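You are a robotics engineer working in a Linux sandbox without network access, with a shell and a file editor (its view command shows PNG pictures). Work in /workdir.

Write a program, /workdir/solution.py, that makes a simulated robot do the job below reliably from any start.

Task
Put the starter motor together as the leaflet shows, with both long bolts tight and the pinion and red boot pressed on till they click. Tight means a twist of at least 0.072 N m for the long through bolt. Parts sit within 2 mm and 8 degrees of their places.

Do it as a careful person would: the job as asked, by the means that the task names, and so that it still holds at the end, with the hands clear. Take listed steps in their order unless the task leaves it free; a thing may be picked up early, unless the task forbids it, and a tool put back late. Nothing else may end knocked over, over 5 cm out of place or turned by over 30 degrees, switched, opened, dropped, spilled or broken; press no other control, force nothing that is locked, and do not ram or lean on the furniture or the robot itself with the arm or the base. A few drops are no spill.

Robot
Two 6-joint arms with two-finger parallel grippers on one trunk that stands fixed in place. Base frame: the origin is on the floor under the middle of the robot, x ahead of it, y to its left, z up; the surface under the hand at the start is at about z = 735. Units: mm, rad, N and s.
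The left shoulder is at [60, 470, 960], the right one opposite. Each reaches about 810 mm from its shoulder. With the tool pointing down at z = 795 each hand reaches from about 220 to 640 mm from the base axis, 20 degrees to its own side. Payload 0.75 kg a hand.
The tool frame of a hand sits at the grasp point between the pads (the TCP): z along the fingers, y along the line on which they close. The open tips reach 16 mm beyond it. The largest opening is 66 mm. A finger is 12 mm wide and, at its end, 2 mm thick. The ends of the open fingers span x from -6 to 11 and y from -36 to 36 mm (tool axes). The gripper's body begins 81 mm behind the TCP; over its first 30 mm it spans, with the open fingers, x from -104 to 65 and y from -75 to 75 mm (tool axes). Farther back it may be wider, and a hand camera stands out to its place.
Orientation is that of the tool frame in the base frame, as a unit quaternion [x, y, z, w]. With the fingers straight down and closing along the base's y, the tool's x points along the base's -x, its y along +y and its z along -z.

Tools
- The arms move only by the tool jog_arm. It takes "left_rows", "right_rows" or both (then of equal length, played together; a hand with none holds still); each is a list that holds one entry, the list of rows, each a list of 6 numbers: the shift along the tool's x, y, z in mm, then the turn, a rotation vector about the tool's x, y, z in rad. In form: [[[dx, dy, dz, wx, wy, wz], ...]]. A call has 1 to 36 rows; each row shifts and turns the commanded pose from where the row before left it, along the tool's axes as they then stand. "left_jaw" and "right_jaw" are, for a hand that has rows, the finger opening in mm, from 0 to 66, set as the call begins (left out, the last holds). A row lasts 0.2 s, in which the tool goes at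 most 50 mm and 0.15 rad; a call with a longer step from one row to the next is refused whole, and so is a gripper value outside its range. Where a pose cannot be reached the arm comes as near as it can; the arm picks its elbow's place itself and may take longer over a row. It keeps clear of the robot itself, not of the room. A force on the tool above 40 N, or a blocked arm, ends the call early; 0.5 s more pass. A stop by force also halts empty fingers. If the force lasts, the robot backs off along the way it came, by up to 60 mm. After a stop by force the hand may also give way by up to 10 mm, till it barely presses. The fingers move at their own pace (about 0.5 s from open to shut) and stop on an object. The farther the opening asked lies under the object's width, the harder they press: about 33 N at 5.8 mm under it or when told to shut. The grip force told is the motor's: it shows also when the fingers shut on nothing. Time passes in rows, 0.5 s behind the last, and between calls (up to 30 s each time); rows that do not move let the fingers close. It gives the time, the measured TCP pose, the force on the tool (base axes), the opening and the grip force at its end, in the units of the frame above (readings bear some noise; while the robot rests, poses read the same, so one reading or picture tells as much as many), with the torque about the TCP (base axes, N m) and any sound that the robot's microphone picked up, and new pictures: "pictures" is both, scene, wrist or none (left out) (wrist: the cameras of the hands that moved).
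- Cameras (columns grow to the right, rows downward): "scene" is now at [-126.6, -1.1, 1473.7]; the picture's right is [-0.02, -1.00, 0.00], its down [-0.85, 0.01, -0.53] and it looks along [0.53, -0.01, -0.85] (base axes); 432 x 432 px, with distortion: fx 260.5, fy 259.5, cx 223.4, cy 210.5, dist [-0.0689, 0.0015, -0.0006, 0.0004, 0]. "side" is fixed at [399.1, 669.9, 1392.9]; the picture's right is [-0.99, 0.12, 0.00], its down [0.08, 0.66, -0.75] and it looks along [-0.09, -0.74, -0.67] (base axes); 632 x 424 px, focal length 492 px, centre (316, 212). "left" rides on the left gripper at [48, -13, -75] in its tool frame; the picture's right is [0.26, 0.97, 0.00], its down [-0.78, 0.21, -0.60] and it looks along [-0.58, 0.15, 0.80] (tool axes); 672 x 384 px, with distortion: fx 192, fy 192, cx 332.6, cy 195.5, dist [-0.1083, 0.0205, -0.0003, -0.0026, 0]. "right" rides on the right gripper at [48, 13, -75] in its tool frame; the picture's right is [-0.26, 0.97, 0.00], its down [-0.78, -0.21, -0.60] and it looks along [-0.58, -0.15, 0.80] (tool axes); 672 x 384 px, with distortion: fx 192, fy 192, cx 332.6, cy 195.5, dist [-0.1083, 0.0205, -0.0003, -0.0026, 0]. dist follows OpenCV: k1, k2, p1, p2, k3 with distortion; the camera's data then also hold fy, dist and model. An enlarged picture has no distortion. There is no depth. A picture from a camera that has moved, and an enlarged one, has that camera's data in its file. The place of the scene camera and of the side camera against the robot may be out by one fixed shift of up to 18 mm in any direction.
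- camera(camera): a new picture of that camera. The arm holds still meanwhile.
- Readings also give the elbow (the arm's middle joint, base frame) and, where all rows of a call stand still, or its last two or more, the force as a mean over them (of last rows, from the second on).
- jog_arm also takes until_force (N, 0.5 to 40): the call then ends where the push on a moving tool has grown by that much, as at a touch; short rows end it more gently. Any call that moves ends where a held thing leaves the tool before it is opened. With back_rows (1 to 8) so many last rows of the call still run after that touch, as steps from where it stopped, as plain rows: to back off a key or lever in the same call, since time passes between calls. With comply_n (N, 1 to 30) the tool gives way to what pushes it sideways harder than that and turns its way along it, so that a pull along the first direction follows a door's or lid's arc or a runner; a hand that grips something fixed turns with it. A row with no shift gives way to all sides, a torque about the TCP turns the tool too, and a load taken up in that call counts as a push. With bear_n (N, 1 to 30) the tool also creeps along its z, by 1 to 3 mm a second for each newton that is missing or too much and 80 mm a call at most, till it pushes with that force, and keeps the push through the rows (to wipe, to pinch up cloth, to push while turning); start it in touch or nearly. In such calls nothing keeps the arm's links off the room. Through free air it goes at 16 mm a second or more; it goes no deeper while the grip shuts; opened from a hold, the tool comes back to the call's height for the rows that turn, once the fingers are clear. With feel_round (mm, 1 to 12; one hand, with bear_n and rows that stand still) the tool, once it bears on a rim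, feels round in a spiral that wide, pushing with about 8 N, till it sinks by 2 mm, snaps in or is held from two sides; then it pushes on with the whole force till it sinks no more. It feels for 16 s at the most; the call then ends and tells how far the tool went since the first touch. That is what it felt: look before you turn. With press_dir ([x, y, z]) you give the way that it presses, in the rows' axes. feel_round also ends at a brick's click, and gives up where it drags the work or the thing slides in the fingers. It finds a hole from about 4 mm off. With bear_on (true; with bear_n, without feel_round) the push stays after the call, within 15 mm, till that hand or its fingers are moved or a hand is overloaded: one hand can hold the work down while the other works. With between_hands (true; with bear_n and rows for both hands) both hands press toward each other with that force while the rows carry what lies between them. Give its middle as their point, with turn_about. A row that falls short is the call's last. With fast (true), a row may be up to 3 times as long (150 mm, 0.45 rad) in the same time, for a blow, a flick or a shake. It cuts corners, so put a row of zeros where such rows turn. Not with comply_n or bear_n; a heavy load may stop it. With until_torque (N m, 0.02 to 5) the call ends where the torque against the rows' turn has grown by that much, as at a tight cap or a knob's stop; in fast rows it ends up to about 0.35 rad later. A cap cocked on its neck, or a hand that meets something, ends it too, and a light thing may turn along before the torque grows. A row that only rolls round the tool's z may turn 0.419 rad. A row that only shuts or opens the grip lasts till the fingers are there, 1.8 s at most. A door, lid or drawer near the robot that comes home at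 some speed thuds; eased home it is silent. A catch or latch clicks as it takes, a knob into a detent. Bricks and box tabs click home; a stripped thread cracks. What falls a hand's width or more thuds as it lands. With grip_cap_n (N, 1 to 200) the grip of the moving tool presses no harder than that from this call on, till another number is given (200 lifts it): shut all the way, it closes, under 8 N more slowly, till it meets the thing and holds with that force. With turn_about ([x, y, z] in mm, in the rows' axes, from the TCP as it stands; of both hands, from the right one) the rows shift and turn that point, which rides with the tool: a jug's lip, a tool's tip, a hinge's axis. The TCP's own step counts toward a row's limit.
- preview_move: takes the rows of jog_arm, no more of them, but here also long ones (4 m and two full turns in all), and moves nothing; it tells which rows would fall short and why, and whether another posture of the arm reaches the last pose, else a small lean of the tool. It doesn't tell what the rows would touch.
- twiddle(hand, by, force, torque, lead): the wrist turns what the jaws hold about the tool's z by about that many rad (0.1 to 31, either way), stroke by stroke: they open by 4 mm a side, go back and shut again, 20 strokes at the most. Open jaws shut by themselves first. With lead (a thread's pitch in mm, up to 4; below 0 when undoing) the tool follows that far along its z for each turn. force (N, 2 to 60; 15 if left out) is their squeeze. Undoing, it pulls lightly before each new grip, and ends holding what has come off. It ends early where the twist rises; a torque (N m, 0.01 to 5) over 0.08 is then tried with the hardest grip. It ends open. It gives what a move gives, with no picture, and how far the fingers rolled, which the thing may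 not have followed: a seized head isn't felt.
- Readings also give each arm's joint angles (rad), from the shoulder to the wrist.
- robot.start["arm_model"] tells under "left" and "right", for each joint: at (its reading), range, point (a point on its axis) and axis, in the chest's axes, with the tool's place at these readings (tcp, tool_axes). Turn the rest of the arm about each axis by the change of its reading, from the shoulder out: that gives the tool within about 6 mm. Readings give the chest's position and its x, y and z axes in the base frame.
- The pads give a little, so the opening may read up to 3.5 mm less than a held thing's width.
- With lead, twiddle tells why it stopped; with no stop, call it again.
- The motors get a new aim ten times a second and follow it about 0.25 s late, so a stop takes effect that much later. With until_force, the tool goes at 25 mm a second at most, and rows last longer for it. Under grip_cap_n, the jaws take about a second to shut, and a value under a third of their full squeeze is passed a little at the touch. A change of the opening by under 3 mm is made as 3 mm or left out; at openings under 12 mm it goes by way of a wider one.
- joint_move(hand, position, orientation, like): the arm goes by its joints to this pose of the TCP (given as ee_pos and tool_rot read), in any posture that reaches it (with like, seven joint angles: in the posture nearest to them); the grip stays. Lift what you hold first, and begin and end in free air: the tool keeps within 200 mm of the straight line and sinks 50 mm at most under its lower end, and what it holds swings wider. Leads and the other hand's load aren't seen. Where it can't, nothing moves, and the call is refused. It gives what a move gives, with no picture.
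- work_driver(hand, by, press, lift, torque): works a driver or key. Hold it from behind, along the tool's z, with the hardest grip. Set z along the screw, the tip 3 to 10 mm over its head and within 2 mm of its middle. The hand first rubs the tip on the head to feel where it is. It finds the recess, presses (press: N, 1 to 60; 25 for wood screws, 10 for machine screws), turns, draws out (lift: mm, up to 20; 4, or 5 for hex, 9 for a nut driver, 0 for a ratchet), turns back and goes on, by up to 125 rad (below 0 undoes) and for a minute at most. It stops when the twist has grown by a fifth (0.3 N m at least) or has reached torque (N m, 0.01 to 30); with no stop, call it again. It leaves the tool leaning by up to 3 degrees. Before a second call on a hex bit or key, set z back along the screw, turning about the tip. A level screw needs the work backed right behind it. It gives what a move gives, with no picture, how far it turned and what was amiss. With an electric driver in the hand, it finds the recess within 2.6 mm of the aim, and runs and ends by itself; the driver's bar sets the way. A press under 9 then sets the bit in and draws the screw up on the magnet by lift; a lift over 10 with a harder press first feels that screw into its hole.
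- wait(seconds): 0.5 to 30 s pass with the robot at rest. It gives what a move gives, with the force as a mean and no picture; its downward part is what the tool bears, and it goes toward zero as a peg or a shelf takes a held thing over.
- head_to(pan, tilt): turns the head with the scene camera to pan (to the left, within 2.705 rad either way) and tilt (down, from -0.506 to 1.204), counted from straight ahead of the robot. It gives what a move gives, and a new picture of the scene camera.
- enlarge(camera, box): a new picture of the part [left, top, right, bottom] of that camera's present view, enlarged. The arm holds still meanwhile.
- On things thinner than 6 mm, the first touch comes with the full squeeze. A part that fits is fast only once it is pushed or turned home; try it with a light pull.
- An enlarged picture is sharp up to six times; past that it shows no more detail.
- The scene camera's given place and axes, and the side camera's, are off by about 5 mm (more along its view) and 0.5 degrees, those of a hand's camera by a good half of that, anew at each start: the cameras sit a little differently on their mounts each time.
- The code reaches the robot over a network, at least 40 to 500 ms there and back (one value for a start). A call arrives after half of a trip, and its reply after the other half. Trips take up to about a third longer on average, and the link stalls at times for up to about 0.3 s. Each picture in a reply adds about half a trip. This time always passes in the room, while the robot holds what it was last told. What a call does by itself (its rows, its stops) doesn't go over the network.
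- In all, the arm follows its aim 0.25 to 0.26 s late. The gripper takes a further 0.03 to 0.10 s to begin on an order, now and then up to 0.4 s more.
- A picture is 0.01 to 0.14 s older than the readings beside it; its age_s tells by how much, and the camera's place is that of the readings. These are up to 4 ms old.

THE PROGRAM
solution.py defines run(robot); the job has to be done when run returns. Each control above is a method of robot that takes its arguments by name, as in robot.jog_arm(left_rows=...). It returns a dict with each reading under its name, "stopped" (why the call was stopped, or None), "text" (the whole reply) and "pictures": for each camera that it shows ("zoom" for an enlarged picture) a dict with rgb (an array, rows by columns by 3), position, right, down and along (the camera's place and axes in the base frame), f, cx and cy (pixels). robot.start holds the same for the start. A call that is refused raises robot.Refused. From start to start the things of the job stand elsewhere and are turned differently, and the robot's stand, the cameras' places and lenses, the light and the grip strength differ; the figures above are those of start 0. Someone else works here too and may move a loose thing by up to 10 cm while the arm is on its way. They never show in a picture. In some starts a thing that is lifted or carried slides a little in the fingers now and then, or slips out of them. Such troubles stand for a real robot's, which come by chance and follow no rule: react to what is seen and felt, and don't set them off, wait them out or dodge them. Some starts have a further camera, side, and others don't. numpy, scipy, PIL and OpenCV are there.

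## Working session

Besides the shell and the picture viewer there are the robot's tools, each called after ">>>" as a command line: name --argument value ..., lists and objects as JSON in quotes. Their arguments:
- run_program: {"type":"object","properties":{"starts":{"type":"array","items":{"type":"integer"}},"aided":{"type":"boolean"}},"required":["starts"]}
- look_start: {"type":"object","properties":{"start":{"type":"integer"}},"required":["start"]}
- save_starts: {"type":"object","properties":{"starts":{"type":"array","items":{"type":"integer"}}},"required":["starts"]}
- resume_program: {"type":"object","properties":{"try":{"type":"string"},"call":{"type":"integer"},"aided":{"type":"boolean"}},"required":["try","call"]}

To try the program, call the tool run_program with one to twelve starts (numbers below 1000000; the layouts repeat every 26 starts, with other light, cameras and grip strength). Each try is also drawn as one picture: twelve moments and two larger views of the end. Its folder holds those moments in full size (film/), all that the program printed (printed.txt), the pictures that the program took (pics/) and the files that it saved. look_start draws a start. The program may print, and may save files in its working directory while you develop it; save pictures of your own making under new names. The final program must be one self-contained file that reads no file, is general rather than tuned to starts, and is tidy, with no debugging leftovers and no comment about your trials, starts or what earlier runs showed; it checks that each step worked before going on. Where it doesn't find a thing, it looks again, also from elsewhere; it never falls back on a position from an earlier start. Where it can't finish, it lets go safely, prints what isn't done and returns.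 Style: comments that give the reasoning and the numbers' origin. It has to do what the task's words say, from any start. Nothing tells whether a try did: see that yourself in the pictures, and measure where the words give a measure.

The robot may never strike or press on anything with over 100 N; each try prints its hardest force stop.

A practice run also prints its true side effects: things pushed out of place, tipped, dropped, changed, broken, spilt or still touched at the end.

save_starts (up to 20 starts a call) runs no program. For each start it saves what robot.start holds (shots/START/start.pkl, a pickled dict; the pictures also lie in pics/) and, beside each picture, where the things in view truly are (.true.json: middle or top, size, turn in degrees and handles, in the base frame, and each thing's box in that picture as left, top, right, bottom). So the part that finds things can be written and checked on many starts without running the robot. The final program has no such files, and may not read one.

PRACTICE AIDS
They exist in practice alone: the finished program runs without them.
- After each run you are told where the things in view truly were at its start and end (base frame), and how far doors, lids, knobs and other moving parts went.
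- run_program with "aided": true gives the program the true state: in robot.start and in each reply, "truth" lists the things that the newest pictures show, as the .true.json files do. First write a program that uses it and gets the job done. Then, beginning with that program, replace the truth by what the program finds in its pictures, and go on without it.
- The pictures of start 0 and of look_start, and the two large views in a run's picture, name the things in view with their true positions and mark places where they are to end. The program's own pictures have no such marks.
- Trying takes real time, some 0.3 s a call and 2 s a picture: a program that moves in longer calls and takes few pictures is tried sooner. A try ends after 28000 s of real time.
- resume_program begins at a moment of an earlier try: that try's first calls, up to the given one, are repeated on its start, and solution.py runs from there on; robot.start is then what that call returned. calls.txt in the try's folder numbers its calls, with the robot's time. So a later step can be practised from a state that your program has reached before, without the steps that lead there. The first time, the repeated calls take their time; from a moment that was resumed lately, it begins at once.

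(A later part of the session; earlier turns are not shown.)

```bash
cd /workdir; cat src/g_room.py src/h_calibrate.py src/i_find.py
```

```text
# ---------------------------------------------------------------------------
# What lies where, and ways for a hand that keep clear of it
# ---------------------------------------------------------------------------

BENCH_Z = 735.0  # the height given for the work surface; the arms are calibrated to it
BOARD_Z = BENCH_Z + BOARD_THICKNESS
PLATFORM = box(-400, 205, -700, 700, 700, 812, False)  # the robot's own base plate
FAR = 30.0  # clearances beyond this are not told apart
MOST_TILT = 58 * DEG  # of a hand that grips something; beyond it the hand's body meets the bench


class Part:
    def __init__(self, kind):
        self.kind = kind
        self.T = None  # its pose, as last seen
        self.in_motor = None  # its pose in the bracket's frame, once it is fitted
        self.mishaps = []  # (arm, tool axes) of the grasps that did not hold
        self.crept = []  # of a bolt: how far it turned in each stroke since the fingers began to slip

    @property
    def body(self):
        return self.kind.solids, self.T

    @property
    def centre(self):
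        return apply(self.T, self.kind.middle)


class Room:
    def __init__(self):
        self.bracket = Part(BRACKET)
        self.parts = [self.bracket]
        self.board = None
        self.walls = [PLATFORM]
        self.fixture_cloud = surface(FIXTURES, 3.5)
        self.clutter = np.zeros((0, 3))

    def cloud(self, without=()):
        """Points on everything that stands on the bench."""
        clouds = [apply(p.T, p.kind.cloud) for p in self.parts if p.T is not None and p not in without]
        if self.board is not None:
            clouds.append(apply(self.board, self.fixture_cloud))
        return np.vstack([self.clutter] + clouds)

    def bodies(self, without=(), near=None):
        """What can hide something near this point."""
        return [(FIXTURES, self.board)] + [p.body for p in self.parts if p.T is not None and p not in without
                                           and np.linalg.norm((p.centre - near)[:2]) < 90]

    def floor(self, points):
        """The height of board or bench under each point."""
        local = apply(inv(self.board), points) * [1, 1, 0] - Z
        return np.where(BOARD.distance(local.reshape(-1, 3)) < 0, BOARD_Z, BENCH_Z)

    def on_rest(self, kind, T):
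        foot = apply(inv(self.board), T[:3, 3])
        return T[2, 2] > 0.95 and any(np.abs(foot - rest).max() < 7 and abs(foot[2] - rest[2]) < 3.5
                                      for rest in RESTS.get(kind, ()))

    def lay(self, kind, R, view, pixel):
        """The pose, turned as R, of a thing that rests with its middle on this line of sight."""
        T = pose(view.at_height(pixel, BOARD_Z + kind.size / 2)[0]) @ R @ pose(-kind.middle)
        for _ in range(3):
            points = apply(T, kind.outline)
            middle = apply(T, kind.middle)
            T = pose(view.at_height(pixel, middle[2] - (points[:, 2] - self.floor(points)).min())[0] - middle) @ T
        return T

    def lies(self, kind, view, pixel):
        """All the ways in which a kind can rest on this line of sight."""
        turns = rest_poses(kind)
        x, y, _ = apply(inv(self.board), view.at_height(pixel, BOARD_Z + kind.size / 2)[0])
        # On the board's edge it may have tipped outward, onto the bench.
        for beyond, outward in ((abs(x) - BOARD_SIZE[0], X * np.sign(x)), (abs(y) - BOARD_SIZE[1], Y * np.sign(y))):
            if abs(beyond) < kind.radius + 8:
                hinge = np.cross(Z, self.board[:3, :3] @ outward)
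                turns += [pose(axes=rot(hinge * tilt * DEG)) @ R for tilt in (18, 38) for R in standing_poses(kind)]
        return [self.lay(kind, R, view, pixel) for R in turns]

    def headroom(self, points):
        """The least distance of the points from bench, board and walls."""
        least = min(points[:, 2].min() - BENCH_Z, *(wall.distance(points).min() for wall in self.walls))
        if self.board is not None:
            least = min(least, BOARD.distance(apply(inv(self.board), points)).min())
        return least

    def clearance(self, T, hulls, cloud):
        """The least distance of these solids, carried by the tool at T, from the room and the cloud."""
        least = min(FAR, self.headroom(apply(T, np.vstack([hull.corners for hull in hulls]))))
        local = apply(inv(T), cloud[np.abs(cloud[:, :2] - T[:2, 3]).max(1) < 220])
        for hull in hulls:
            close = local[local[:, 2] < hull.corners[:, 2].max() + least]
            close = close[((close > hull.corners.min(0) - least) & (close < hull.corners.max(0) + least)).all(1)]
            if len(close):
                least = min(least, hull.distance(close).min())
        return least

    def travel(self, arm, T, margin=14.0, jaw=None):
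        """Go to T by the lowest way that keeps the margin: up, across and down."""
        # Only the hand's shape is checked, so the forearm has to stay above it.
        if angle_between(T[:3, 2], -Z) > MOST_TILT + 10 * DEG:
            raise Trouble(f"the {arm.side} hand would have to lie too flat")
        hulls = fingers(max(arm.width, jaw or 0)) + PALM + ([arm.hold.hull] if arm.hold else [])
        cloud = self.cloud()
        if jaw and jaw > arm.width + 2 and self.clearance(arm.tool, fingers(jaw), cloud) < 4:
            self.lift_clear(arm, jaw)
        start = arm.tool
        ends = [self.clearance(P, hulls, cloud) for P in (start, T)]

        def clear(angles, least):
            return all(self.clearance(arm.true_pose(q), hulls, cloud) >= least for q in angles)

        for rise in (0, 15, 30, 50, 75, 100, 130, 170, 220):
            level = min(start[2, 3], T[2, 3]) + rise
            high = [arm.within_reach(up(level - P[2, 3]) @ P) if level > P[2, 3] + 1 else P for P in (start, T)]
            rising = [] if high[0] is start else arm.line(high[0], pace=22)
            across = arm.sweep(rising[-1] if rising else arm.q, arm.solve(high[1]))
            between = [(a + b) / 2 for a, b in zip(across, across[1:])]
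            if clear(across + between, min(margin, *(end + rise / 2 - 1 for end in ends))):
                sinking = [] if high[1] is T else arm.line(T, across[-1], pace=22)
                if clear(rising, min(ends[0], margin) - 2) and clear(sinking, min(ends[1], margin) - 2):
                    return arm.follow(rising + across + sinking, jaw=jaw)
        raise Trouble(f"no clear way for the {arm.side} arm")

    def lift_clear(self, arm, jaw=0):
        """Straight up, till the fingers and what they hold are free of everything, also when opened to `jaw`."""
        hulls, cloud = fingers(max(arm.width, jaw)) + ([arm.hold.hull] if arm.hold else []), self.cloud()
        rise = next((h for h in range(18, 120, 6) if self.clearance(up(h) @ arm.tool, hulls, cloud) > 7), 120)
        arm.go(arm.within_reach(up(rise) @ arm.tool))

    def viewpoints(self, arm, point, distance, yaws, tilts, roll=0.0, margin=20.0):
        """Tool poses that point the fingers at a place from this far off, the easiest first."""
        away = point - arm.shoulder
        poses = np.array([pose(point, hand_axes(math.atan2(away[1], away[0]) + yaw * DEG, tilt * DEG, roll * DEG))
                          @ pose((-12, 0, -TIP - distance)) for yaw in yaws for tilt in tilts])
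        cost = arm.strain(poses) + [(yaw - yaws[0]) ** 2 / 900 + (tilt - tilts[0]) ** 2 / 100
                                    for yaw in yaws for tilt in tilts]
        cloud = self.cloud()
        for i in np.argsort(cost):
            if np.isfinite(cost[i]) and self.clearance(poses[i], fingers(66) + PALM, cloud) >= margin:
                yield cost[i], poses[i]

    def park(self, arm):
        """Off to its own side, out of the other arm's way and the head camera's sight."""
        place = arm.points[SHOULDER] + [260, 40 * np.sign(arm.shoulder[1]), 0]
        if np.linalg.norm(arm.tool[:3, 3] - place) > 40:
            self.travel(arm, pose(place, hand_axes(-0.3 * np.sign(arm.shoulder[1]), 0)), margin=25, jaw=None if arm.hold else 66)


# ---------------------------------------------------------------------------
# Calibration: each hand's camera on its own fingertips, each arm on the bracket
# ---------------------------------------------------------------------------

def calibrate_mount(arm):
    """Find where the camera sits on the hand. The fingertips are one rigid model per opening,
    so each picture is fitted as if the camera had been moved to put its finger at opening 0."""
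    pictures = []
    for opening in (66, 24):
        arm.set_jaw(opening)
        for side in (-1, 1):
            frame = zoom_frame(View(arm.lens, arm.mount), ball([4, side * (arm.width / 2 + 2), 6], 15))
            picture = arm.robot.enlarge(camera=arm.side, box=frame)["pictures"]["zoom"]
            pictures.append((picture, side, arm.width))
    arm.set_jaw(66)
    return fit_mount(arm, pictures)


def fit_mount(arm, pictures):
    best = None
    for depth in (-5, 0, 5):
        # Each fingertip's apparent place gives a line on which the camera lies.
        A, b, shares = np.eye(3) / 5 ** 2, arm.told_mount[:3, 3] / 5 ** 2, []
        for picture, side, opening in pictures:
            view, tip = View(picture, arm.told_mount), [fingers(opening)[0 if side < 0 else 3]]
            T = pose(unit(np.array([TIP_MIDDLE, 0, TIP]) - view.eye) * depth)
            T, _ = slide_to_edges(tip, T, view, 7)
            T, share, _, cover = fit_edges(tip, T, [view], [3, 3, 3, 1e-4, 1e-4, 1e-4], start=5.5)
            weight = np.linalg.inv(cover[:3, :3] + 0.1 ** 2 * np.eye(3)) * (share > 0.3)
            A, b = A + weight, b + weight @ (view.eye - T[:3, 3])
            shares.append(share)
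        if best is None or np.mean(shares) > best[0]:
            best = np.mean(shares), np.linalg.solve(A, b)
    arm.mount = pose(best[1], arm.told_mount[:3, :3])
    return best[0]


def fit_errors(arm, sights, target):
    """The arm's errors that best explain where its camera saw the target from each posture."""
    def misfit(x):
        errors = x * ERROR_SPREAD
        # The model leaves about 0.3 mm and 3 mrad unexplained.
        return np.r_[np.ravel([gap(target, arm.true_pose(q, errors) @ arm.mount @ seen) / np.repeat([0.3, 0.003], 3)
                               for q, seen in sights]), x]

    result = least_squares(misfit, arm.errors / ERROR_SPREAD, loss="soft_l1", f_scale=2.0, max_nfev=12)
    arm.errors = result.x * ERROR_SPREAD
    return np.abs(result.fun[:-len(ERROR_SPREAD)]).max()


# Yaw, tilt and roll of the hand (degrees): wide apart, so that they tell the joints' errors apart.
CALIBRATION_VIEWS = [(0, 15, 0), (0, 35, 0), (-50, 20, -15), (-60, 0, 15), (60, 0, -15), (50, 25, 15), (0, 0, 0)]


def calibrate(arm, room, bracket):
    """Before this the hand may be 30 mm off, so the first looks are from well above. Returns whether it worked."""
    sights = []
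    for yaw, tilt, roll in CALIBRATION_VIEWS:
        rough = len(sights) < 2
        spots = (spot for distance in ((130, 160) if rough else (70, 100, 130)) for spot in room.viewpoints(
            arm, bracket.centre, distance, [yaw, yaw / 2], range(tilt, 55, 5), roll, FAR if rough else 20))
        _, spot = next(spots, (None, None))
        if spot is None:
            continue
        room.travel(arm, spot, margin=FAR if rough else 20)
        if arm.mount is arm.told_mount:
            calibrate_mount(arm)
        doubt = 45 if not sights else 12
        view = arm.look(ball(bracket.centre, 48 + doubt / 2))
        guesses = [bracket.T @ spin(a * DEG) for a in ((-8, -4, 0, 4, 8) if rough else (0,))]
        T, share, *_ = match(BRACKET.solids, guesses, view, doubt, [20, 20, 20, 0.1, 0.1, 0.1], room.bodies([bracket], bracket.centre))
        if share > 0.35:
            sights.append((view.q, inv(view.T) @ T))
            fit_errors(arm, sights, bracket.T)
    return len(sights) >= 4


# ---------------------------------------------------------------------------
# Finding things: colour proposes places, the models' edges decide
# ---------------------------------------------------------------------------

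# The stretch of bench that the arms can work on (x, y), and the pixels per mm of its map.
MAP_NEAR, MAP_FAR, MAP_SIDE, MAP_SCALE = 200.0, 720.0, 500.0, 1.5


def overview(robot, camera, whole):
    """Enlargements of all that a camera shows of the bench, joined into one view that looks
    straight down from the camera's place. whole: the camera's full view, with its true pose."""
    grid = np.stack(np.meshgrid(np.arange(MAP_NEAR + 30, MAP_FAR, 10), np.arange(-450, 451, 10), BOARD_Z), -1)
    grid = grid[whole.shows(grid, 2) & (np.linalg.norm(grid - whole.eye, axis=-1) < 2 * (whole.eye[2] - BOARD_Z))]
    pixels, field = whole.project(grid), np.array([whole.width, whole.height])
    size = np.ceil(field / np.clip(MAP_SCALE / whole.scale(grid.mean(0)), 1, 6))
    low, high = pixels.min(0), np.maximum(pixels.max(0) - size, pixels.min(0))
    steps = [np.linspace(a, b, math.ceil((b - a) / (0.92 * s)) + 1) for a, b, s in zip(low, high, size)]
    tiles = []
    for corner in itertools.product(*steps):
        corner = np.minimum(corner, field - size).round()
        if ((pixels > corner) & (pixels < corner + size)).all(1).any():
            frame = [int(v) for v in (*corner, *(corner + size))]
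            tiles.append(View(robot.enlarge(camera=camera, box=frame)["pictures"]["zoom"], whole.T))
    return join(tiles)


def join(tiles):
    eye = tiles[0].eye
    size = round(2 * MAP_SIDE * MAP_SCALE), round((MAP_FAR - MAP_NEAR) * MAP_SCALE)
    view = View({"rgb": np.zeros((size[1], size[0], 3), np.uint8), "f": MAP_SCALE * (eye[2] - BOARD_Z),
                 "cx": (MAP_SIDE - eye[1]) * MAP_SCALE, "cy": (MAP_FAR - eye[0]) * MAP_SCALE}, pose(eye, np.c_[-Y, -X, -Z]))
    total, weights = np.zeros(view.rgb.shape, np.float32), np.zeros(view.rgb.shape[:2], np.float32)
    for tile in tiles:
        H = tile.matrix @ tile.T[:3, :3].T @ view.T[:3, :3] @ np.linalg.inv(view.matrix)
        # Each tile fades toward its border, so that its own exposure leaves no edge.
        fade = np.outer(*(np.minimum(np.arange(n), np.arange(n)[::-1]) for n in tile.rgb.shape[:2])).astype(np.float32)
        rgb, fade = (cv2.warpPerspective(image, H, size, flags=cv2.INTER_LINEAR | cv2.WARP_INVERSE_MAP)
                     for image in (tile.rgb, fade))
        total, weights = total + rgb * fade[..., None], weights + fade
    view.rgb, view.covered = (total / (weights[..., None] + 1e-6)).astype(np.uint8), weights > 0
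    return view


def tints(rgb):
    """Colours in the form that the paints are given in."""
    log = np.log(cv2.GaussianBlur(rgb.astype(np.float32), (0, 0), 0.8) + 8)
    return np.dstack([log[..., 0] - log[..., 1], log[..., 1] - log[..., 2], log.mean(2)])


class Survey:
    """A joined view, read in colour."""

    def __init__(self, view):
        self.view = view
        self.tints = tints(view.rgb)
        # The board is the one large thing of a warm, pale colour; it sets the white balance.
        warm = (np.abs(self.tints[..., 0] - 0.17) < 0.15) & (np.abs(self.tints[..., 1] - 0.28) < 0.17) & view.covered
        self.tints -= np.median(self.tints[largest_patch(warm, 12)], axis=0)
        self.wood = largest_patch(self.likeness([WOOD]) > 0.3, 12)
        white = self.likeness([PAPER]) > 0.2
        self.paper = white & largest_patch(grown(white, 3), 10) & ~grown(self.wood, 3)
        self.strange = (self.likeness([WOOD, BENCH]) < 0.02) & view.covered & ~self.paper
        self.taken = ~view.covered

    def likeness(self, paints):
        return np.max([np.exp(-0.5 * (((self.tints - np.float32(p[:3])) / np.float32([p[3], p[3], p[4]])) ** 2).sum(2))
                       for p in paints], axis=0)

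    def places(self, mask, z):
        """Where the lines of sight through these pixels reach the height z."""
        return self.view.at_height(np.argwhere(mask)[:, ::-1], z)

    def take(self, body, margin):
        self.taken |= grown(self.view.mask(body), margin * MAP_SCALE)

    def board(self, known=None):
        """The board's pose, from its outline and its fixtures."""
        T = known
        if T is None:
            corners = cv2.boxPoints(cv2.minAreaRect(self.places(self.wood, BOARD_Z)[:, :2].astype(np.float32)))
            # The robot's base may hide the near side: go by the far one.
            left, right = sorted(sorted(corners, key=lambda c: c[0])[2:], key=lambda c: -c[1])
            T = pose([*(left + right) / 2, BOARD_Z]) @ spin(math.atan2(*((right - left) * [1, -1]))) @ pose(-145 * X)
        solids = [BOARD] + FIXTURES
        T, _ = slide_to_edges(solids, T, self.view, 15)
        return fit_edges(solids, T, [self.view], [20, 20, 15, 0.004, 0.004, 0.05], [([PLATFORM], np.eye(4))], 12)

    def leaflet(self):
        """The pose of the leaflet's foot: the straight line at which white begins most sharply."""
        points = self.places(self.paper, BENCH_Z)[::3]
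        best = 0.25 * 420 * 4 * MAP_SCALE ** 2 / 3, None  # at least a quarter of its width has to show
        for yaw in np.arange(-40, 40, 0.5) * DEG if len(points) else ():
            depth, across, _ = (points @ rot(Z * yaw)).T
            step = np.convolve(np.bincount(depth.clip(0).astype(int)), [1] * 4 + [-1] * 4)[3:]
            if step.max() > best[0]:
                foot = across[np.abs(depth - step.argmax()) < 12]
                best = step.max(), spin(yaw) @ pose([step.argmax(), np.percentile(foot, [2, 98]).mean(), BENCH_Z])
        return best[1]

    def peaks(self, kind, room):
        """The pixels round which there is the most of this kind's first colour, on nothing too bulky to be it."""
        bulky = opened(self.strange & ~self.taken, (1.2 * kind.radius + 4) * MAP_SCALE)
        likeness = self.likeness(kind.paints[:1]) * ~self.taken * ~grown(bulky, 3)
        likeness = cv2.resize(likeness, None, fx=1 / 3, fy=1 / 3, interpolation=cv2.INTER_AREA)
        sigma = 0.75 * kind.radius * MAP_SCALE / 3
        blobs = cv2.GaussianBlur(likeness, (0, 0), sigma) - cv2.GaussianBlur(likeness, (0, 0), 2 * sigma)
        found = np.argwhere((blobs == cv2.dilate(blobs, np.ones((7, 7)))) & (blobs > 0.01))
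        pixels = found[np.argsort(-blobs[tuple(found.T)]), ::-1] * 3 + 1
        # The leaflet shows the same parts.
        points = self.view.at_height(pixels, BOARD_Z + 0.6 * kind.height)
        return pixels[np.min([wall.distance(points) for wall in room.walls], axis=0) > 0][:8]

    def candidates(self, kind, room):
        """Poses at which this kind may lie, with their scores, the best first."""
        view, fixtures, spread = self.view, [(FIXTURES, room.board)], [8, 8, 0.5, 0.1, 0.1, 0.2]
        likeness, found = self.likeness(kind.paints) * ~self.taken, []

        def rate(T, share, favour):
            inside = view.mask((kind.solids, T), fixtures)
            if (inside & ~self.taken).sum() > 0.3 * inside.sum():
                rim = grown(inside, 6) & ~grown(inside, 3)
                plain = 1 - 0.7 * (self.strange & ~self.taken)[rim].mean()
                found.append((favour * (share - CHANCE) * plain * math.sqrt(likeness[inside].mean()), share, T))

        # One view can't tell a thing on its rest from one lying flat behind it: the rest goes first.
        for foot in RESTS.get(kind, ()):
            guesses = [room.board @ pose(foot) @ R for R in standing_poses(kind)]
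            rate(*match(kind.solids, guesses, view, 4, spread, fixtures, 1, 4)[:2], 1.3)
        for pixel in self.peaks(kind, room):
            fit = match(kind.solids, room.lies(kind, view, pixel), view, 4 + 0.3 * kind.size, spread, fixtures, 3, 5.5)
            rate(room.lay(kind, pose(axes=fit.T[:3, :3]), view, view.project(apply(fit.T, kind.middle))), fit.share, 1)
        return sorted(found, key=lambda f: -f[0])

    def clutter(self):
        """Points that stand for whatever else lies about. One view gives no height, so each
        thing is taken to be as high as it is wide, anywhere along the line of sight."""
        strange = self.strange & ~self.taken
        depth = cv2.distanceTransform(strange.astype(np.uint8), cv2.DIST_L2, 3) / MAP_SCALE
        height = 1.7 * cv2.dilate(np.minimum(depth, 25), np.ones((31, 31))) * grown(depth > 4, 4 * MAP_SCALE)
        sparse = np.zeros_like(strange)
        sparse[::8, ::8] = True
        return np.vstack([self.places(sparse & (height > h), BOARD_Z + h) for h in range(0, 45, 6)])


def recognise(kind, T, view, room, others, doubt):
    """How a part lies, from a close view of it: each way that it can rest is tried on a
    reduced picture, and the best few on the sharp one."""
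    middle = apply(T, kind.middle)
    coarse = view.reduced(min(1, 20 / (kind.radius * view.scale(middle))))
    if room.on_rest(kind, T):
        guesses, spread = [T @ R for R in standing_poses(kind)], [8, 8, 2, 0.02, 0.02, 0.3]
    else:
        guesses, spread = [T] + room.lies(kind, view, view.project(middle)), [8, 8, 6, 0.1, 0.1, 0.3]
    slid = sorted((slide_to_edges(kind.solids, G, coarse, doubt, others) for G in guesses), key=lambda s: -s[1])
    fits = sorted((fit_edges(kind.solids, G, [coarse], spread, others, 4) for G in shortlist([G for G, _ in slid], 10)),
                  key=lambda f: -f.evidence)
    free = [fit_edges(kind.solids, G, [view], spread, others, 5.5) for G in shortlist([f.T for f in fits], 5)]
    # One view tells a tilt poorly: a part that fits about as well lying level does lie level.
    level = [fit_edges(kind.solids, levelled(kind, G), [view], [3, 3, 3, 0.006, 0.006, 0.1], others, 8)
             for G in shortlist([f.T for f in sorted(free, key=proof, reverse=True)], 1)]
    best, level = max(free, key=proof), max(level, key=proof)
    return level if proof(level) > 0.87 * proof(best) else best


def stands_out(view, body, others):
    """Whether what lies inside a body's outline differs in colour from what lies round it. Grain
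    and shadows can pass for a plain part's edges, but they change the hue by less than 7 %."""
    view = view.reduced(0.5)
    inside, colours = view.mask(body, [*others, *view.near]), tints(view.rgb)
    rim = grown(inside, 10) & ~grown(view.mask(body), 3)
    if not inside.any() or not rim.any():
        return False
    return np.median(np.abs((colours[inside] - np.median(colours[rim], axis=0)) * [1, 1, 0.15]).max(1)) > 0.07


def shortlist(poses, count):
    """The first few of these poses, and of the rest the first that stands, lies or is upside down."""
    ways = [round(T[2, 2]) for T in poses]
    return [T for i, T in enumerate(poses) if i < count or ways[i] not in ways[:i]]


def proof(fit):
    """Evidence among poses of the right part: the wrong way up, it still shares its outline with the right way."""
    return (fit.share - 1.5 * CHANCE) * fit.length


def levelled(kind, T):
    """T, turned about the part's middle so that its axis is upright or level, whichever is nearer."""
    axes = T[:3, :3]
    if abs(axes[2, 2]) > 0.7 or kind.fold == 2:
        highest = axes[:, np.abs(axes[2]).argmax()]
        turn = align(highest, Z * np.sign(highest[2]))
    else:
        turn = align(axes[:, 2], unit(axes[:, 2] * [1, 1, 0]))
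    return pose(apply(T, kind.middle), turn @ axes) @ pose(-kind.middle)


def grown(mask, pixels):
    return cv2.distanceTransform((~mask).astype(np.uint8), cv2.DIST_L2, 5) <= pixels


def opened(mask, pixels):
    """The mask without all that is thinner than twice this."""
    return grown(~grown(~mask, pixels), pixels)


def largest_patch(mask, pixels):
    count, labels, stats, _ = cv2.connectedComponentsWithStats(opened(mask, pixels).astype(np.uint8))
    return labels == 1 + stats[1:, cv2.CC_STAT_AREA].argmax() if count > 1 else np.zeros_like(mask)
```

```bash
cd /workdir; cat src/j_plan.py src/k_steps.py
```

```text
# ---------------------------------------------------------------------------
# Choosing a grasp that suits both where a part lies and where it has to go
# ---------------------------------------------------------------------------

LEANS = 0, 6, 12, 18, 24, 30, 36, 42, 45, 48, 51, 54, 57, 66, 78, 90, 102, 114, 123, 129, 135, 141
RELEASE = 5.0  # by how much the fingers open to let go
EXTRA_MOVE = 12  # what it costs to put a part down and take it again


class Grasp(NamedTuple):
    T: np.ndarray  # the tool in the part's frame
    point: np.ndarray  # between the fingertips, in the part's frame
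    width: float
    lean: float  # of the fingers from the part's axis, in degrees
    slack: float = 5.0  # the room that each open finger has

    @property
    def opening(self):
        return min(self.width + 2 * self.slack, 66)

    def holds(self, width):
        """Whether this opening is what the fingers read on the part: the pads give by up to 3.5 mm."""
        return max(self.width - 5, 0.8) < width < self.width + 2

    def cant(self, degrees):
        """Tips the part's far side up, about the place where it is held."""
        return pose(self.point, rot(unit(np.cross(Z, self.point)) * degrees * DEG)) @ pose(-self.point)

    def makeshifts(self):
        """For a tight corner: less open, and a little shallower or to one side."""
        return [self._replace(T=self.T @ pose(shift), slack=2.5)
                for shift in ((0, 0, 0), (0, 0, -1.5), (-3, 0, -0.5), (3, 0, -0.5))]


class Plan(NamedTuple):
    cost: float
    arm: Arm
    grasp: Grasp
    target: np.ndarray  # the part's pose where it is put down


@functools.lru_cache(maxsize=None)
def grasps(kind, grips=None):
    """The fingers lean only about the line on which they close, so that their faces stay flat on the part."""
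    found = []
    for point, width, direction in grips or kind.grips:
        turns = np.arange(0, 360, 15) * DEG if direction in (None, ENDS) else direction + np.array([0, math.pi])
        for lean in (90,) if direction is ENDS else LEANS:
            for side, turn in itertools.product((-1, 1) if lean else (1,), turns):
                axes = hand_axes(0, 0, side * 90 * DEG) if direction is ENDS else hand_axes(0, side * lean * DEG)
                axes = rot(Z * (turn - 90 * DEG)) @ axes
                # A leaning fingertip has one corner low: it goes that much higher, and a little past the middle.
                tip = point + Z * math.sin(2 * min(lean, 90) * DEG) + axes[:, 2] * [1, 1, 0] * min(3.0, 0.12 * width)
                T = pose(tip, axes) @ pose((-TIP_MIDDLE, 0, -TIP))
                if min(hull.distance(apply(inv(T), kind.cloud)).min() for hull in PALM) > 5:
                    found.append(Grasp(T, np.array(point, float), width, lean))
    return found


def look_alikes(kind, T):
    """The poses that count as T."""
    count = kind.fold if kind.fold in (1, 2) else 24
    return [T @ spin(2 * math.pi * k / count) for k in range(count)]


def nearest_alike(kind, T, wanted):
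    """Of the poses that count as T, the one that is turned most nearly as `wanted`."""
    turn = heading(inv(T) @ wanted)
    return T @ spin(turn - wrap(turn, 2 * math.pi / kind.fold) if kind.fold in (1, 2) else turn)


def approach(T):
    """The way nearest to straight up on which a part stays between the fingers of a tool at T."""
    return unit(Z - T[:3, 1] * T[2, 1])


def leeway(room, T, opening, cloud):
    """The room that the hand has on its way down to T, beyond the least it needs: the
    fingertips are placed to about 1 mm, and the palm swings a good deal more."""
    least = FAR
    for height in (0, 14, 35):
        P = pose(approach(T) * height) @ T
        least = min(least, room.clearance(P, fingers(opening), cloud) - 0.8, room.clearance(P, PALM, cloud) - 5)
        if least < 0:
            break
    return least


class Planner:
    """Plans for one part, while all else stays where it is."""

    def __init__(self, room, arms, part):
        self.room, self.arms, self.part, self.kind = room, arms, part, part.kind
        self.cloud, self.known = room.cloud([part]), {}

    def leeway(self, T, opening):
        key = (T.round(1) + 0).tobytes(), opening
            self.known[key] = leeway(self.room, T, opening, self.cloud)

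    def move(self, source, targets, rise=0.0, most_lean=180, cant=0):
        """The easiest way to take the part from source to one of the targets, coming
        down from `rise` above it; None if no one grasp will do."""
        choices = [g for g in grasps(self.kind) if g.lean <= most_lean]
        picks = source @ np.array([g.T for g in choices])
        places = np.array(targets)[:, None] @ np.array([g.cant(cant) @ g.T for g in choices])
        # The more a hand leans, the less of the part its fingers cover.
        tilts = [np.arccos(np.clip(-T[..., 2, 2], -1, 1)) for T in (picks, places)]
        leaning = sum(np.where(tilt < MOST_TILT, (tilt / (28 * DEG)) ** 2, np.inf) for tilt in tilts)
        costs = np.array([arm.strain(picks) + arm.strain(up(30) @ picks) + 1.5 * arm.strain(places)
                          + 0.5 * arm.strain(up(rise) @ places) + leaning for arm in self.arms])
        if self.kind is BOLT:
            # Fingers that close toward the motor's axis keep it from swinging that way, and the camera sees its foot.
            costs += 5 * (places[..., :3, 0] * unit((places[..., :3, 3] - self.room.bracket.centre) * [1, 1, 0])).sum(-1) ** 2
        # A way of taking hold that has gone wrong is tried again only for want of another.
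        for arm, axes in self.part.mishaps:
            costs[self.arms.index(arm)] += 5 * (np.einsum("gij,ij->g", picks[:, :3, :3], axes) > 2.8)
        best = None
        for index in np.argsort(costs, axis=None):
            a, t, g = np.unravel_index(index, costs.shape)
            cost, grasp = costs[a, t, g], choices[g]
            if not np.isfinite(cost) or (best and cost > best.cost):
                break
            if -6 < self.leeway(picks[g], grasp.opening) < 0:
                cost, grasp = cost + 6, max(grasp.makeshifts(), key=lambda m: min(self.leeway(source @ m.T, m.opening), 1))
            spare = [self.leeway(source @ grasp.T, grasp.opening)]
            if spare[0] >= 0:
                spare.append(self.leeway(targets[t] @ grasp.cant(cant) @ grasp.T, min(grasp.width + RELEASE, 66)))
                cost += sum(max(0, 3 - s) / 2 for s in spare)
                if spare[1] >= 0 and (best is None or cost < best.cost):
                    best = Plan(cost, self.arms[a], grasp, targets[t])
        return best

    def free_spots(self, near):
        """Places on the board, the best first: with room for a leaning hand, in easy reach, and near this place."""
        grid = apply(self.room.board, [(x, y, 0) for x in range(-100, 121, 20) for y in range(-260, 261, 20)])
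        cloud = self.cloud[::7]
        space = np.array([(np.linalg.norm((cloud - p)[:, :2], axis=1) - 0.6 * (cloud[:, 2] - BOARD_Z)).min() for p in grid])
        reach = np.min([np.linalg.norm((grid - arm.shoulder)[:, :2], axis=1) for arm in self.arms], axis=0)
        # The motor will grow tall, and hands will work all round it.
        space = np.minimum(space, np.linalg.norm((grid - self.room.bracket.centre)[:, :2], axis=1) - 90)
        space = np.min([space, *(wall.distance(grid) - 30 for wall in self.room.walls)], axis=0)
        cost = np.maximum(50 + self.kind.radius - space, 0) / 8 + np.maximum(reach - 480, 0) / 30 + np.maximum(340 - reach, 0) / 8
        return grid[np.argsort(cost + np.linalg.norm(grid - near, axis=1) / 100)]

    def set_down(self, source, spot, turns):
        kind = self.kind
        return self.move(source, [pose(spot - Z * apply(R, kind.outline - kind.middle)[:, 2].min()) @ R @ pose(-kind.middle)
                                  for R in turns])

    def detour(self, near, *wish):
        """A first move to a free spot near a place, from which the part can be taken to its
        seat, or failing that be stood up. wish: the arguments of `move` from the targets on."""
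        kind, best, spots = self.kind, None, []
        lying = [[R @ spin(k * 90 * DEG) for k in range(4)] for R in rest_poses(kind)[::3] if abs(R[2, 2]) < 0.5]
        # A long thing is not stood on its end.
        standing = [look_alikes(kind, R) for R in standing_poses(kind)[::2] if kind.height < 2.5 * kind.radius]
        for spot in self.free_spots(near):
            if any(np.linalg.norm(spot - other) < 70 for other in spots):
                continue
            spots.append(spot)
            for turns in standing + lying:
                first = self.set_down(self.part.T, spot, turns)
                if not first or (best and first.cost > best.cost):
                    continue
                second, further = self.move(first.target, *wish), 0
                if not second and standing and first.target[2, 2] < 0.5:
                    second, further = self.set_down(first.target, spot, standing[0]), 2 * EXTRA_MOVE
                if second and (not best or first.cost + second.cost + further < best.cost):
                    best = first._replace(cost=first.cost + second.cost + further)
            if (best and best.cost < 12 * len(spots)) or len(spots) == 6:
                break
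        return best


# ---------------------------------------------------------------------------
# The leaflet's steps
# ---------------------------------------------------------------------------

class Step(NamedTuple):
    kind: Kind
    seat: tuple  # where its foot belongs, in the bracket's frame
    guide: Kind  # the part that it has to get into or over
    mouth: float  # how high over the seat it gets to the first tight place
    clear: float  # how high over the seat it is clear of all the rest
    inside: float  # below this height it is past the last tight place, and may be let go
    most_lean: float = 48
    cant: float = 0  # degrees; the ring is tipped up so that the finger inside it passes the armature

    @property
    def release(self):
        """A height at which the hand must have room to let go."""
        return self.mouth + 2 if self.cant else min(self.inside - 0.7, 4)


STEPS = [
    Step(BEARING, (0, 0, 8.1), BRACKET, 4.3, 16, 3.0),
    Step(HOLDER, (0, 0, 12.8), BRACKET, 6.2, 12, 4.2),
    Step(BRUSH, (0, BOX, 15.0), HOLDER, 7, 10, 4.8, most_lean=54),
    Step(BRUSH, (0, -BOX, 15.0), HOLDER, 7, 14, 4.8, most_lean=54),
    Step(ARMATURE, (0, 0, 2.5), BRACKET, 12.6, 26, 3.0),
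    Step(RING, (0, 0, 10.4), BRACKET, 8.2, 94, 4.8, most_lean=30, cant=22),
    Step(HOUSING, (0, 0, 13.7), ARMATURE, 34.3, 91, 2.2),
    Step(SHIM, (0, 0, 67), ARMATURE, 35.3, 38, 6.0),
    Step(COVER, (0, 0, 65.2), ARMATURE, 37.1, 40, 2.5),
    Step(BOLT, (0, EAR, 10), COVER, 65.1, 68, 3.0),
    Step(BOLT, (0, -EAR, 10), COVER, 65.1, 70, 3.0),
    Step(PINION, (0, 0, 90), ARMATURE, 12.3, 14, 9.0),
    Step(BOOT, (STUD, 0, 10.1), BRACKET, 12.4, 14, 9.0, most_lean=30)]
# The large and the plain are looked for first, so that the small are not mistaken for bits of them.
SEARCH_ORDER = [BRACKET, COVER, HOUSING, ARMATURE, BOOT, RING, HOLDER, BEARING, SHIM, BOLT, PINION, BRUSH]
SEEN = 0.38  # a part is there if this share of its edges is; true fits give 0.45 to 0.7


# ---------------------------------------------------------------------------
# Keeping track of the parts and the motor
# ---------------------------------------------------------------------------

class Scout:
    def __init__(self, robot):
        self.robot, self.room = robot, Room()
        self.arms = [Arm(robot, side) for side in ("left", "right")]
        self.bracket = self.room.bracket
        self.room.parts += [Part(step.kind) for step in STEPS]
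        self.misses = []  # (kind, place) where a close look did not find it
        self.scene = self.home = None

    @property
    def hold(self):
        return next((arm.hold for arm in self.arms if arm.hold), None)

    def use(self, arm):
        """The other arm makes way; with None, both do."""
        for other in self.arms:
            if other is not arm:
                self.room.park(other)

    def survey(self):
        self.use(None)
        return Survey(overview(self.robot, "scene", self.scene))

    def find_board(self):
        self.use(None)
        for tilt in (0.9, 0.8, 1.0):
            self.scene = View(self.robot.head_to(pan=0.0, tilt=tilt)["pictures"]["scene"])
            survey = self.survey()
            board = survey.board()
            if board.share < SEEN:
                continue
            # The board lies level on the bench and its size is known: that corrects the camera's given place.
            self.room.board = pose([*board.T[:2, 3], BOARD_Z]) @ spin(heading(board.T))
            for view in (self.scene, survey.view):
                view.T = self.room.board @ inv(board.T) @ view.T
            leaflet = survey.leaflet()
            self.room.walls[1:] = [] if leaflet is None else [Hull(apply(leaflet, LEAFLET.corners), False)]
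            self.take_stock(survey)
            if self.bracket.T is not None:
                self.bracket.T, self.bracket.in_motor = upright(self.bracket.T), np.eye(4)
                return
        raise Trouble("the parts board with the end bracket is not in sight")

    def get_ready(self):
        """Calibrate both arms on the bracket; that counts only if it has stayed put meanwhile."""
        self.find_board()
        for arm in self.arms:
            for _ in range(3):
                self.use(arm)
                arm.errors, was = np.zeros(len(ERROR_SPREAD)), self.bracket.T
                calibrated = calibrate(arm, self.room, self.bracket)
                self.find_motor()
                note("calibrated", BRACKET, ok=calibrated, change=gap(was, self.bracket.T))
                if calibrated and np.linalg.norm(gap(was, self.bracket.T)[:2]) < 3:
                    self.place_motor(was)
                    break
            else:
                raise Trouble(f"the {arm.side} hand does not see the bracket")

    # -- loose parts

    def miss(self, part):
        """It is not where it was thought to be, so it has to be searched for."""
        if part is not self.bracket:
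            self.misses.append((part.kind, part.centre))
            part.T = None

    def missed(self, kind, place):
        return sum(k is kind and np.linalg.norm(p - place) < 12 for k, p in self.misses)

    def take_stock(self, survey, only=None):
        """Place the loose parts by a survey, or only this one."""
        room = self.room
        wanted = [only] if only else [p for p in room.parts if p.in_motor is None]
        for part in room.parts:
            if part.T is not None and part not in wanted:
                survey.take(part.body, 2)
        for part in sorted(wanted, key=lambda p: SEARCH_ORDER.index(p.kind)):
            part.T = next((T for score, share, T in survey.candidates(part.kind, room)
                           if score > 0.03 and self.missed(part.kind, apply(T, part.kind.middle)) < 2), None)
            if part.T is not None:
                survey.take(part.body, 2)
        if not only:
            for body in [p.body for p in room.parts if p.T is not None] + [(FIXTURES, room.board), (room.walls, np.eye(4))]:
                survey.take(body, 6)
            room.clutter = survey.clutter()

    def search(self, part):
        """Look over the bench from the head; failing that, from the hands, which see behind things."""
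        self.take_stock(self.survey())
        for x, y in itertools.product((70, -40), (150, -150, 300, 0, -300)):
            if part.T is not None:
                return
            arm = self.look_at(apply(self.room.board, (x, y, 0)), 150, 0)
            view = arm.view_of(self.robot.camera(camera=arm.side)["pictures"][arm.side])
            survey = Survey(overview(self.robot, arm.side, view))
            survey.take(view.near[0], 3)
            self.take_stock(survey, part)

    def look_at(self, point, distance, yaw, also=None):
        """Point the hand that does it most easily at a place, and return its arm.
        also: a second point, which the motor must not hide from it."""
        usual = [yaw + d for d in (0, -25, 25, -50, 50)], [12, 6, 18, 24, 30, 36, 42, 48]
        unusual = [yaw + d for d in range(0, 360, 30)], [12, 0, 24, 36, 48, -12, -24]
        for (yaws, tilts), farther in itertools.product((usual, unusual), (0, 30, 60)):
            spots = []
            for arm in self.arms:
                for cost, T in self.room.viewpoints(arm, point, distance + farther, yaws, tilts):
                    if also is None or not self.behind_motor(also, (T @ arm.mount)[:3, 3]):
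                        spots.append((cost, T, arm))
                        break
            if spots:
                _, T, arm = min(spots, key=lambda spot: spot[0])
                self.use(arm)
                self.room.travel(arm, T, jaw=66)
                return arm
        raise Trouble("a place is out of both hands' sight")

    def behind_motor(self, point, eye):
        sights = point + 3.5 * np.array([X, -X, Y, -Y]) - eye
        return (depth_along([(self.motor, self.bracket.T)], eye, unit(sights)) < np.linalg.norm(sights, axis=1)).any()

    def surroundings(self, part):
        return self.room.bodies([part], part.centre)

    def frame(self, part, T, margin):
        """Points to frame what shows of a part at T."""
        points = apply(T, part.kind.outline)
        if part.kind is BOLT and self.room.on_rest(BOLT, T):
            points = apply(T, [Z * 55, Z * BOLT.height])
        return (points[:, None] + margin * CUBE_DIRECTIONS).reshape(-1, 3)

    def locate(self, part):
        """Find out from close by how a loose part lies."""
        for _ in range(6):
            if part.T is None:
                self.search(part)
            if part.T is None:
                break
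            top = np.r_[part.centre[:2], apply(part.T, part.kind.outline)[:, 2].max()]
            arm = self.look_at(top, 45, 50 * self.missed(part.kind, part.centre))
            view = arm.look(self.frame(part, part.T, 16))
            fit = recognise(part.kind, part.T, view, self.room, self.surroundings(part), 15)
            note("locate", part.kind, view, fit)
            if fit.share > SEEN and stands_out(view, (part.kind.solids, fit.T), self.surroundings(part)):
                part.T = fit.T
                return
            self.miss(part)
        raise Missing(f"the {part.kind.name} is not to be found")

    # -- the motor

    @property
    def fitted(self):
        return [p for p in self.room.parts if p.in_motor is not None]

    @property
    def motor(self):
        """The solids of all that is fitted, in the bracket's frame."""
        return [Placed(solid, p.in_motor) for p in self.fitted for solid in p.kind.solids]

    def place_motor(self, T):
        for part in self.fitted:
            part.T = T @ part.in_motor

    def find_motor(self):
        """Look for the motor from the head: first where it was, then up to 110 mm round there."""
        self.use(None)
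        for doubt, turn in ((6, 0), (110, 40)):
            frame = zoom_frame(self.scene, ball(self.bracket.centre + 30 * Z, 75 + doubt))
            view = View(self.robot.enlarge(camera="scene", box=frame)["pictures"]["zoom"], self.scene.T)
            guesses = [upright(self.bracket.T) @ spin(a * DEG) for a in range(-turn, turn + 1, 8)]
            fit = match(self.motor, guesses, view, doubt, [8, 8, 0.3, 0.003, 0.003, 0.1], self.surroundings(self.bracket)[:1], 4)
            note("found", BRACKET, change=gap(self.bracket.T, fit.T), share=fit.share)
            if fit.share > SEEN:
                return self.place_motor(upright(fit.T))
        raise Trouble("the motor is not to be found")

    def sight_motor(self, arm, point, guide=None):
        """Take the motor's place afresh from a picture of what lies round this point of it.
        It stands loose on the board, so any touch may have shifted or turned it."""
        spread = [2, 2, 2, 0.004, 0.004, 0.03]
        for doubt, turn in ((7, 5), (35, 20), (7, 5)):
            view = arm.look(np.vstack([ball(point, 24), ball(self.bracket.centre, 23 + doubt)]))
            view.near += [(arm.hold.part.kind.solids, arm.hold.T)] if arm.hold else []
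            hidden = self.room.bodies(self.fitted, point)
            level = pose(self.bracket.T[:3, 3]) @ spin(heading(self.bracket.T))
            fit = fit_edges(self.motor, level, [view], spread, hidden, 5.5)
            guesses = [level @ spin(a * DEG) for a in range(-turn, turn + 1, 5)]
            moved = match(self.motor, guesses, view, doubt, spread, hidden, start=5.5)
            fit = moved if moved.share > fit.share + 0.02 else fit
            note("motor", BRACKET, view, fit, solids=self.motor, change=gap(self.bracket.T, fit.T))
            if fit.share > SEEN - 0.03:
                point = apply(fit.T @ inv(self.bracket.T), point)
                self.place_motor(fit.T)
                if doubt < 10:
                    if guide not in (None, self.bracket):
                        self.refit(guide, view)
                    return view
            elif doubt > 10:
                break
        raise Lost("the motor is not where it was")

    def refit(self, part, view):
        """A fitted part has some play: the armature leans in its bearing, the others shift and turn."""
        spread = [0.2, 0.2, 0.2, 0.012, 0.012, 0.01] if part.kind is ARMATURE else [0.4, 0.4, 0.1, 0.003, 0.003, 0.02]
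        fit = fit_edges(part.kind.solids, part.T, [view], spread, self.surroundings(part), 5.5)
        note("refit", part.kind, view, fit, change=gap(part.T, fit.T))
        if fit.share > SEEN and fit.length > 100:
            part.T, part.in_motor = fit.T, inv(self.bracket.T) @ fit.T


def upright(T):
    """T, standing level on the board."""
    return pose([*T[:2, 3], BOARD_Z]) @ spin(heading(T))
```

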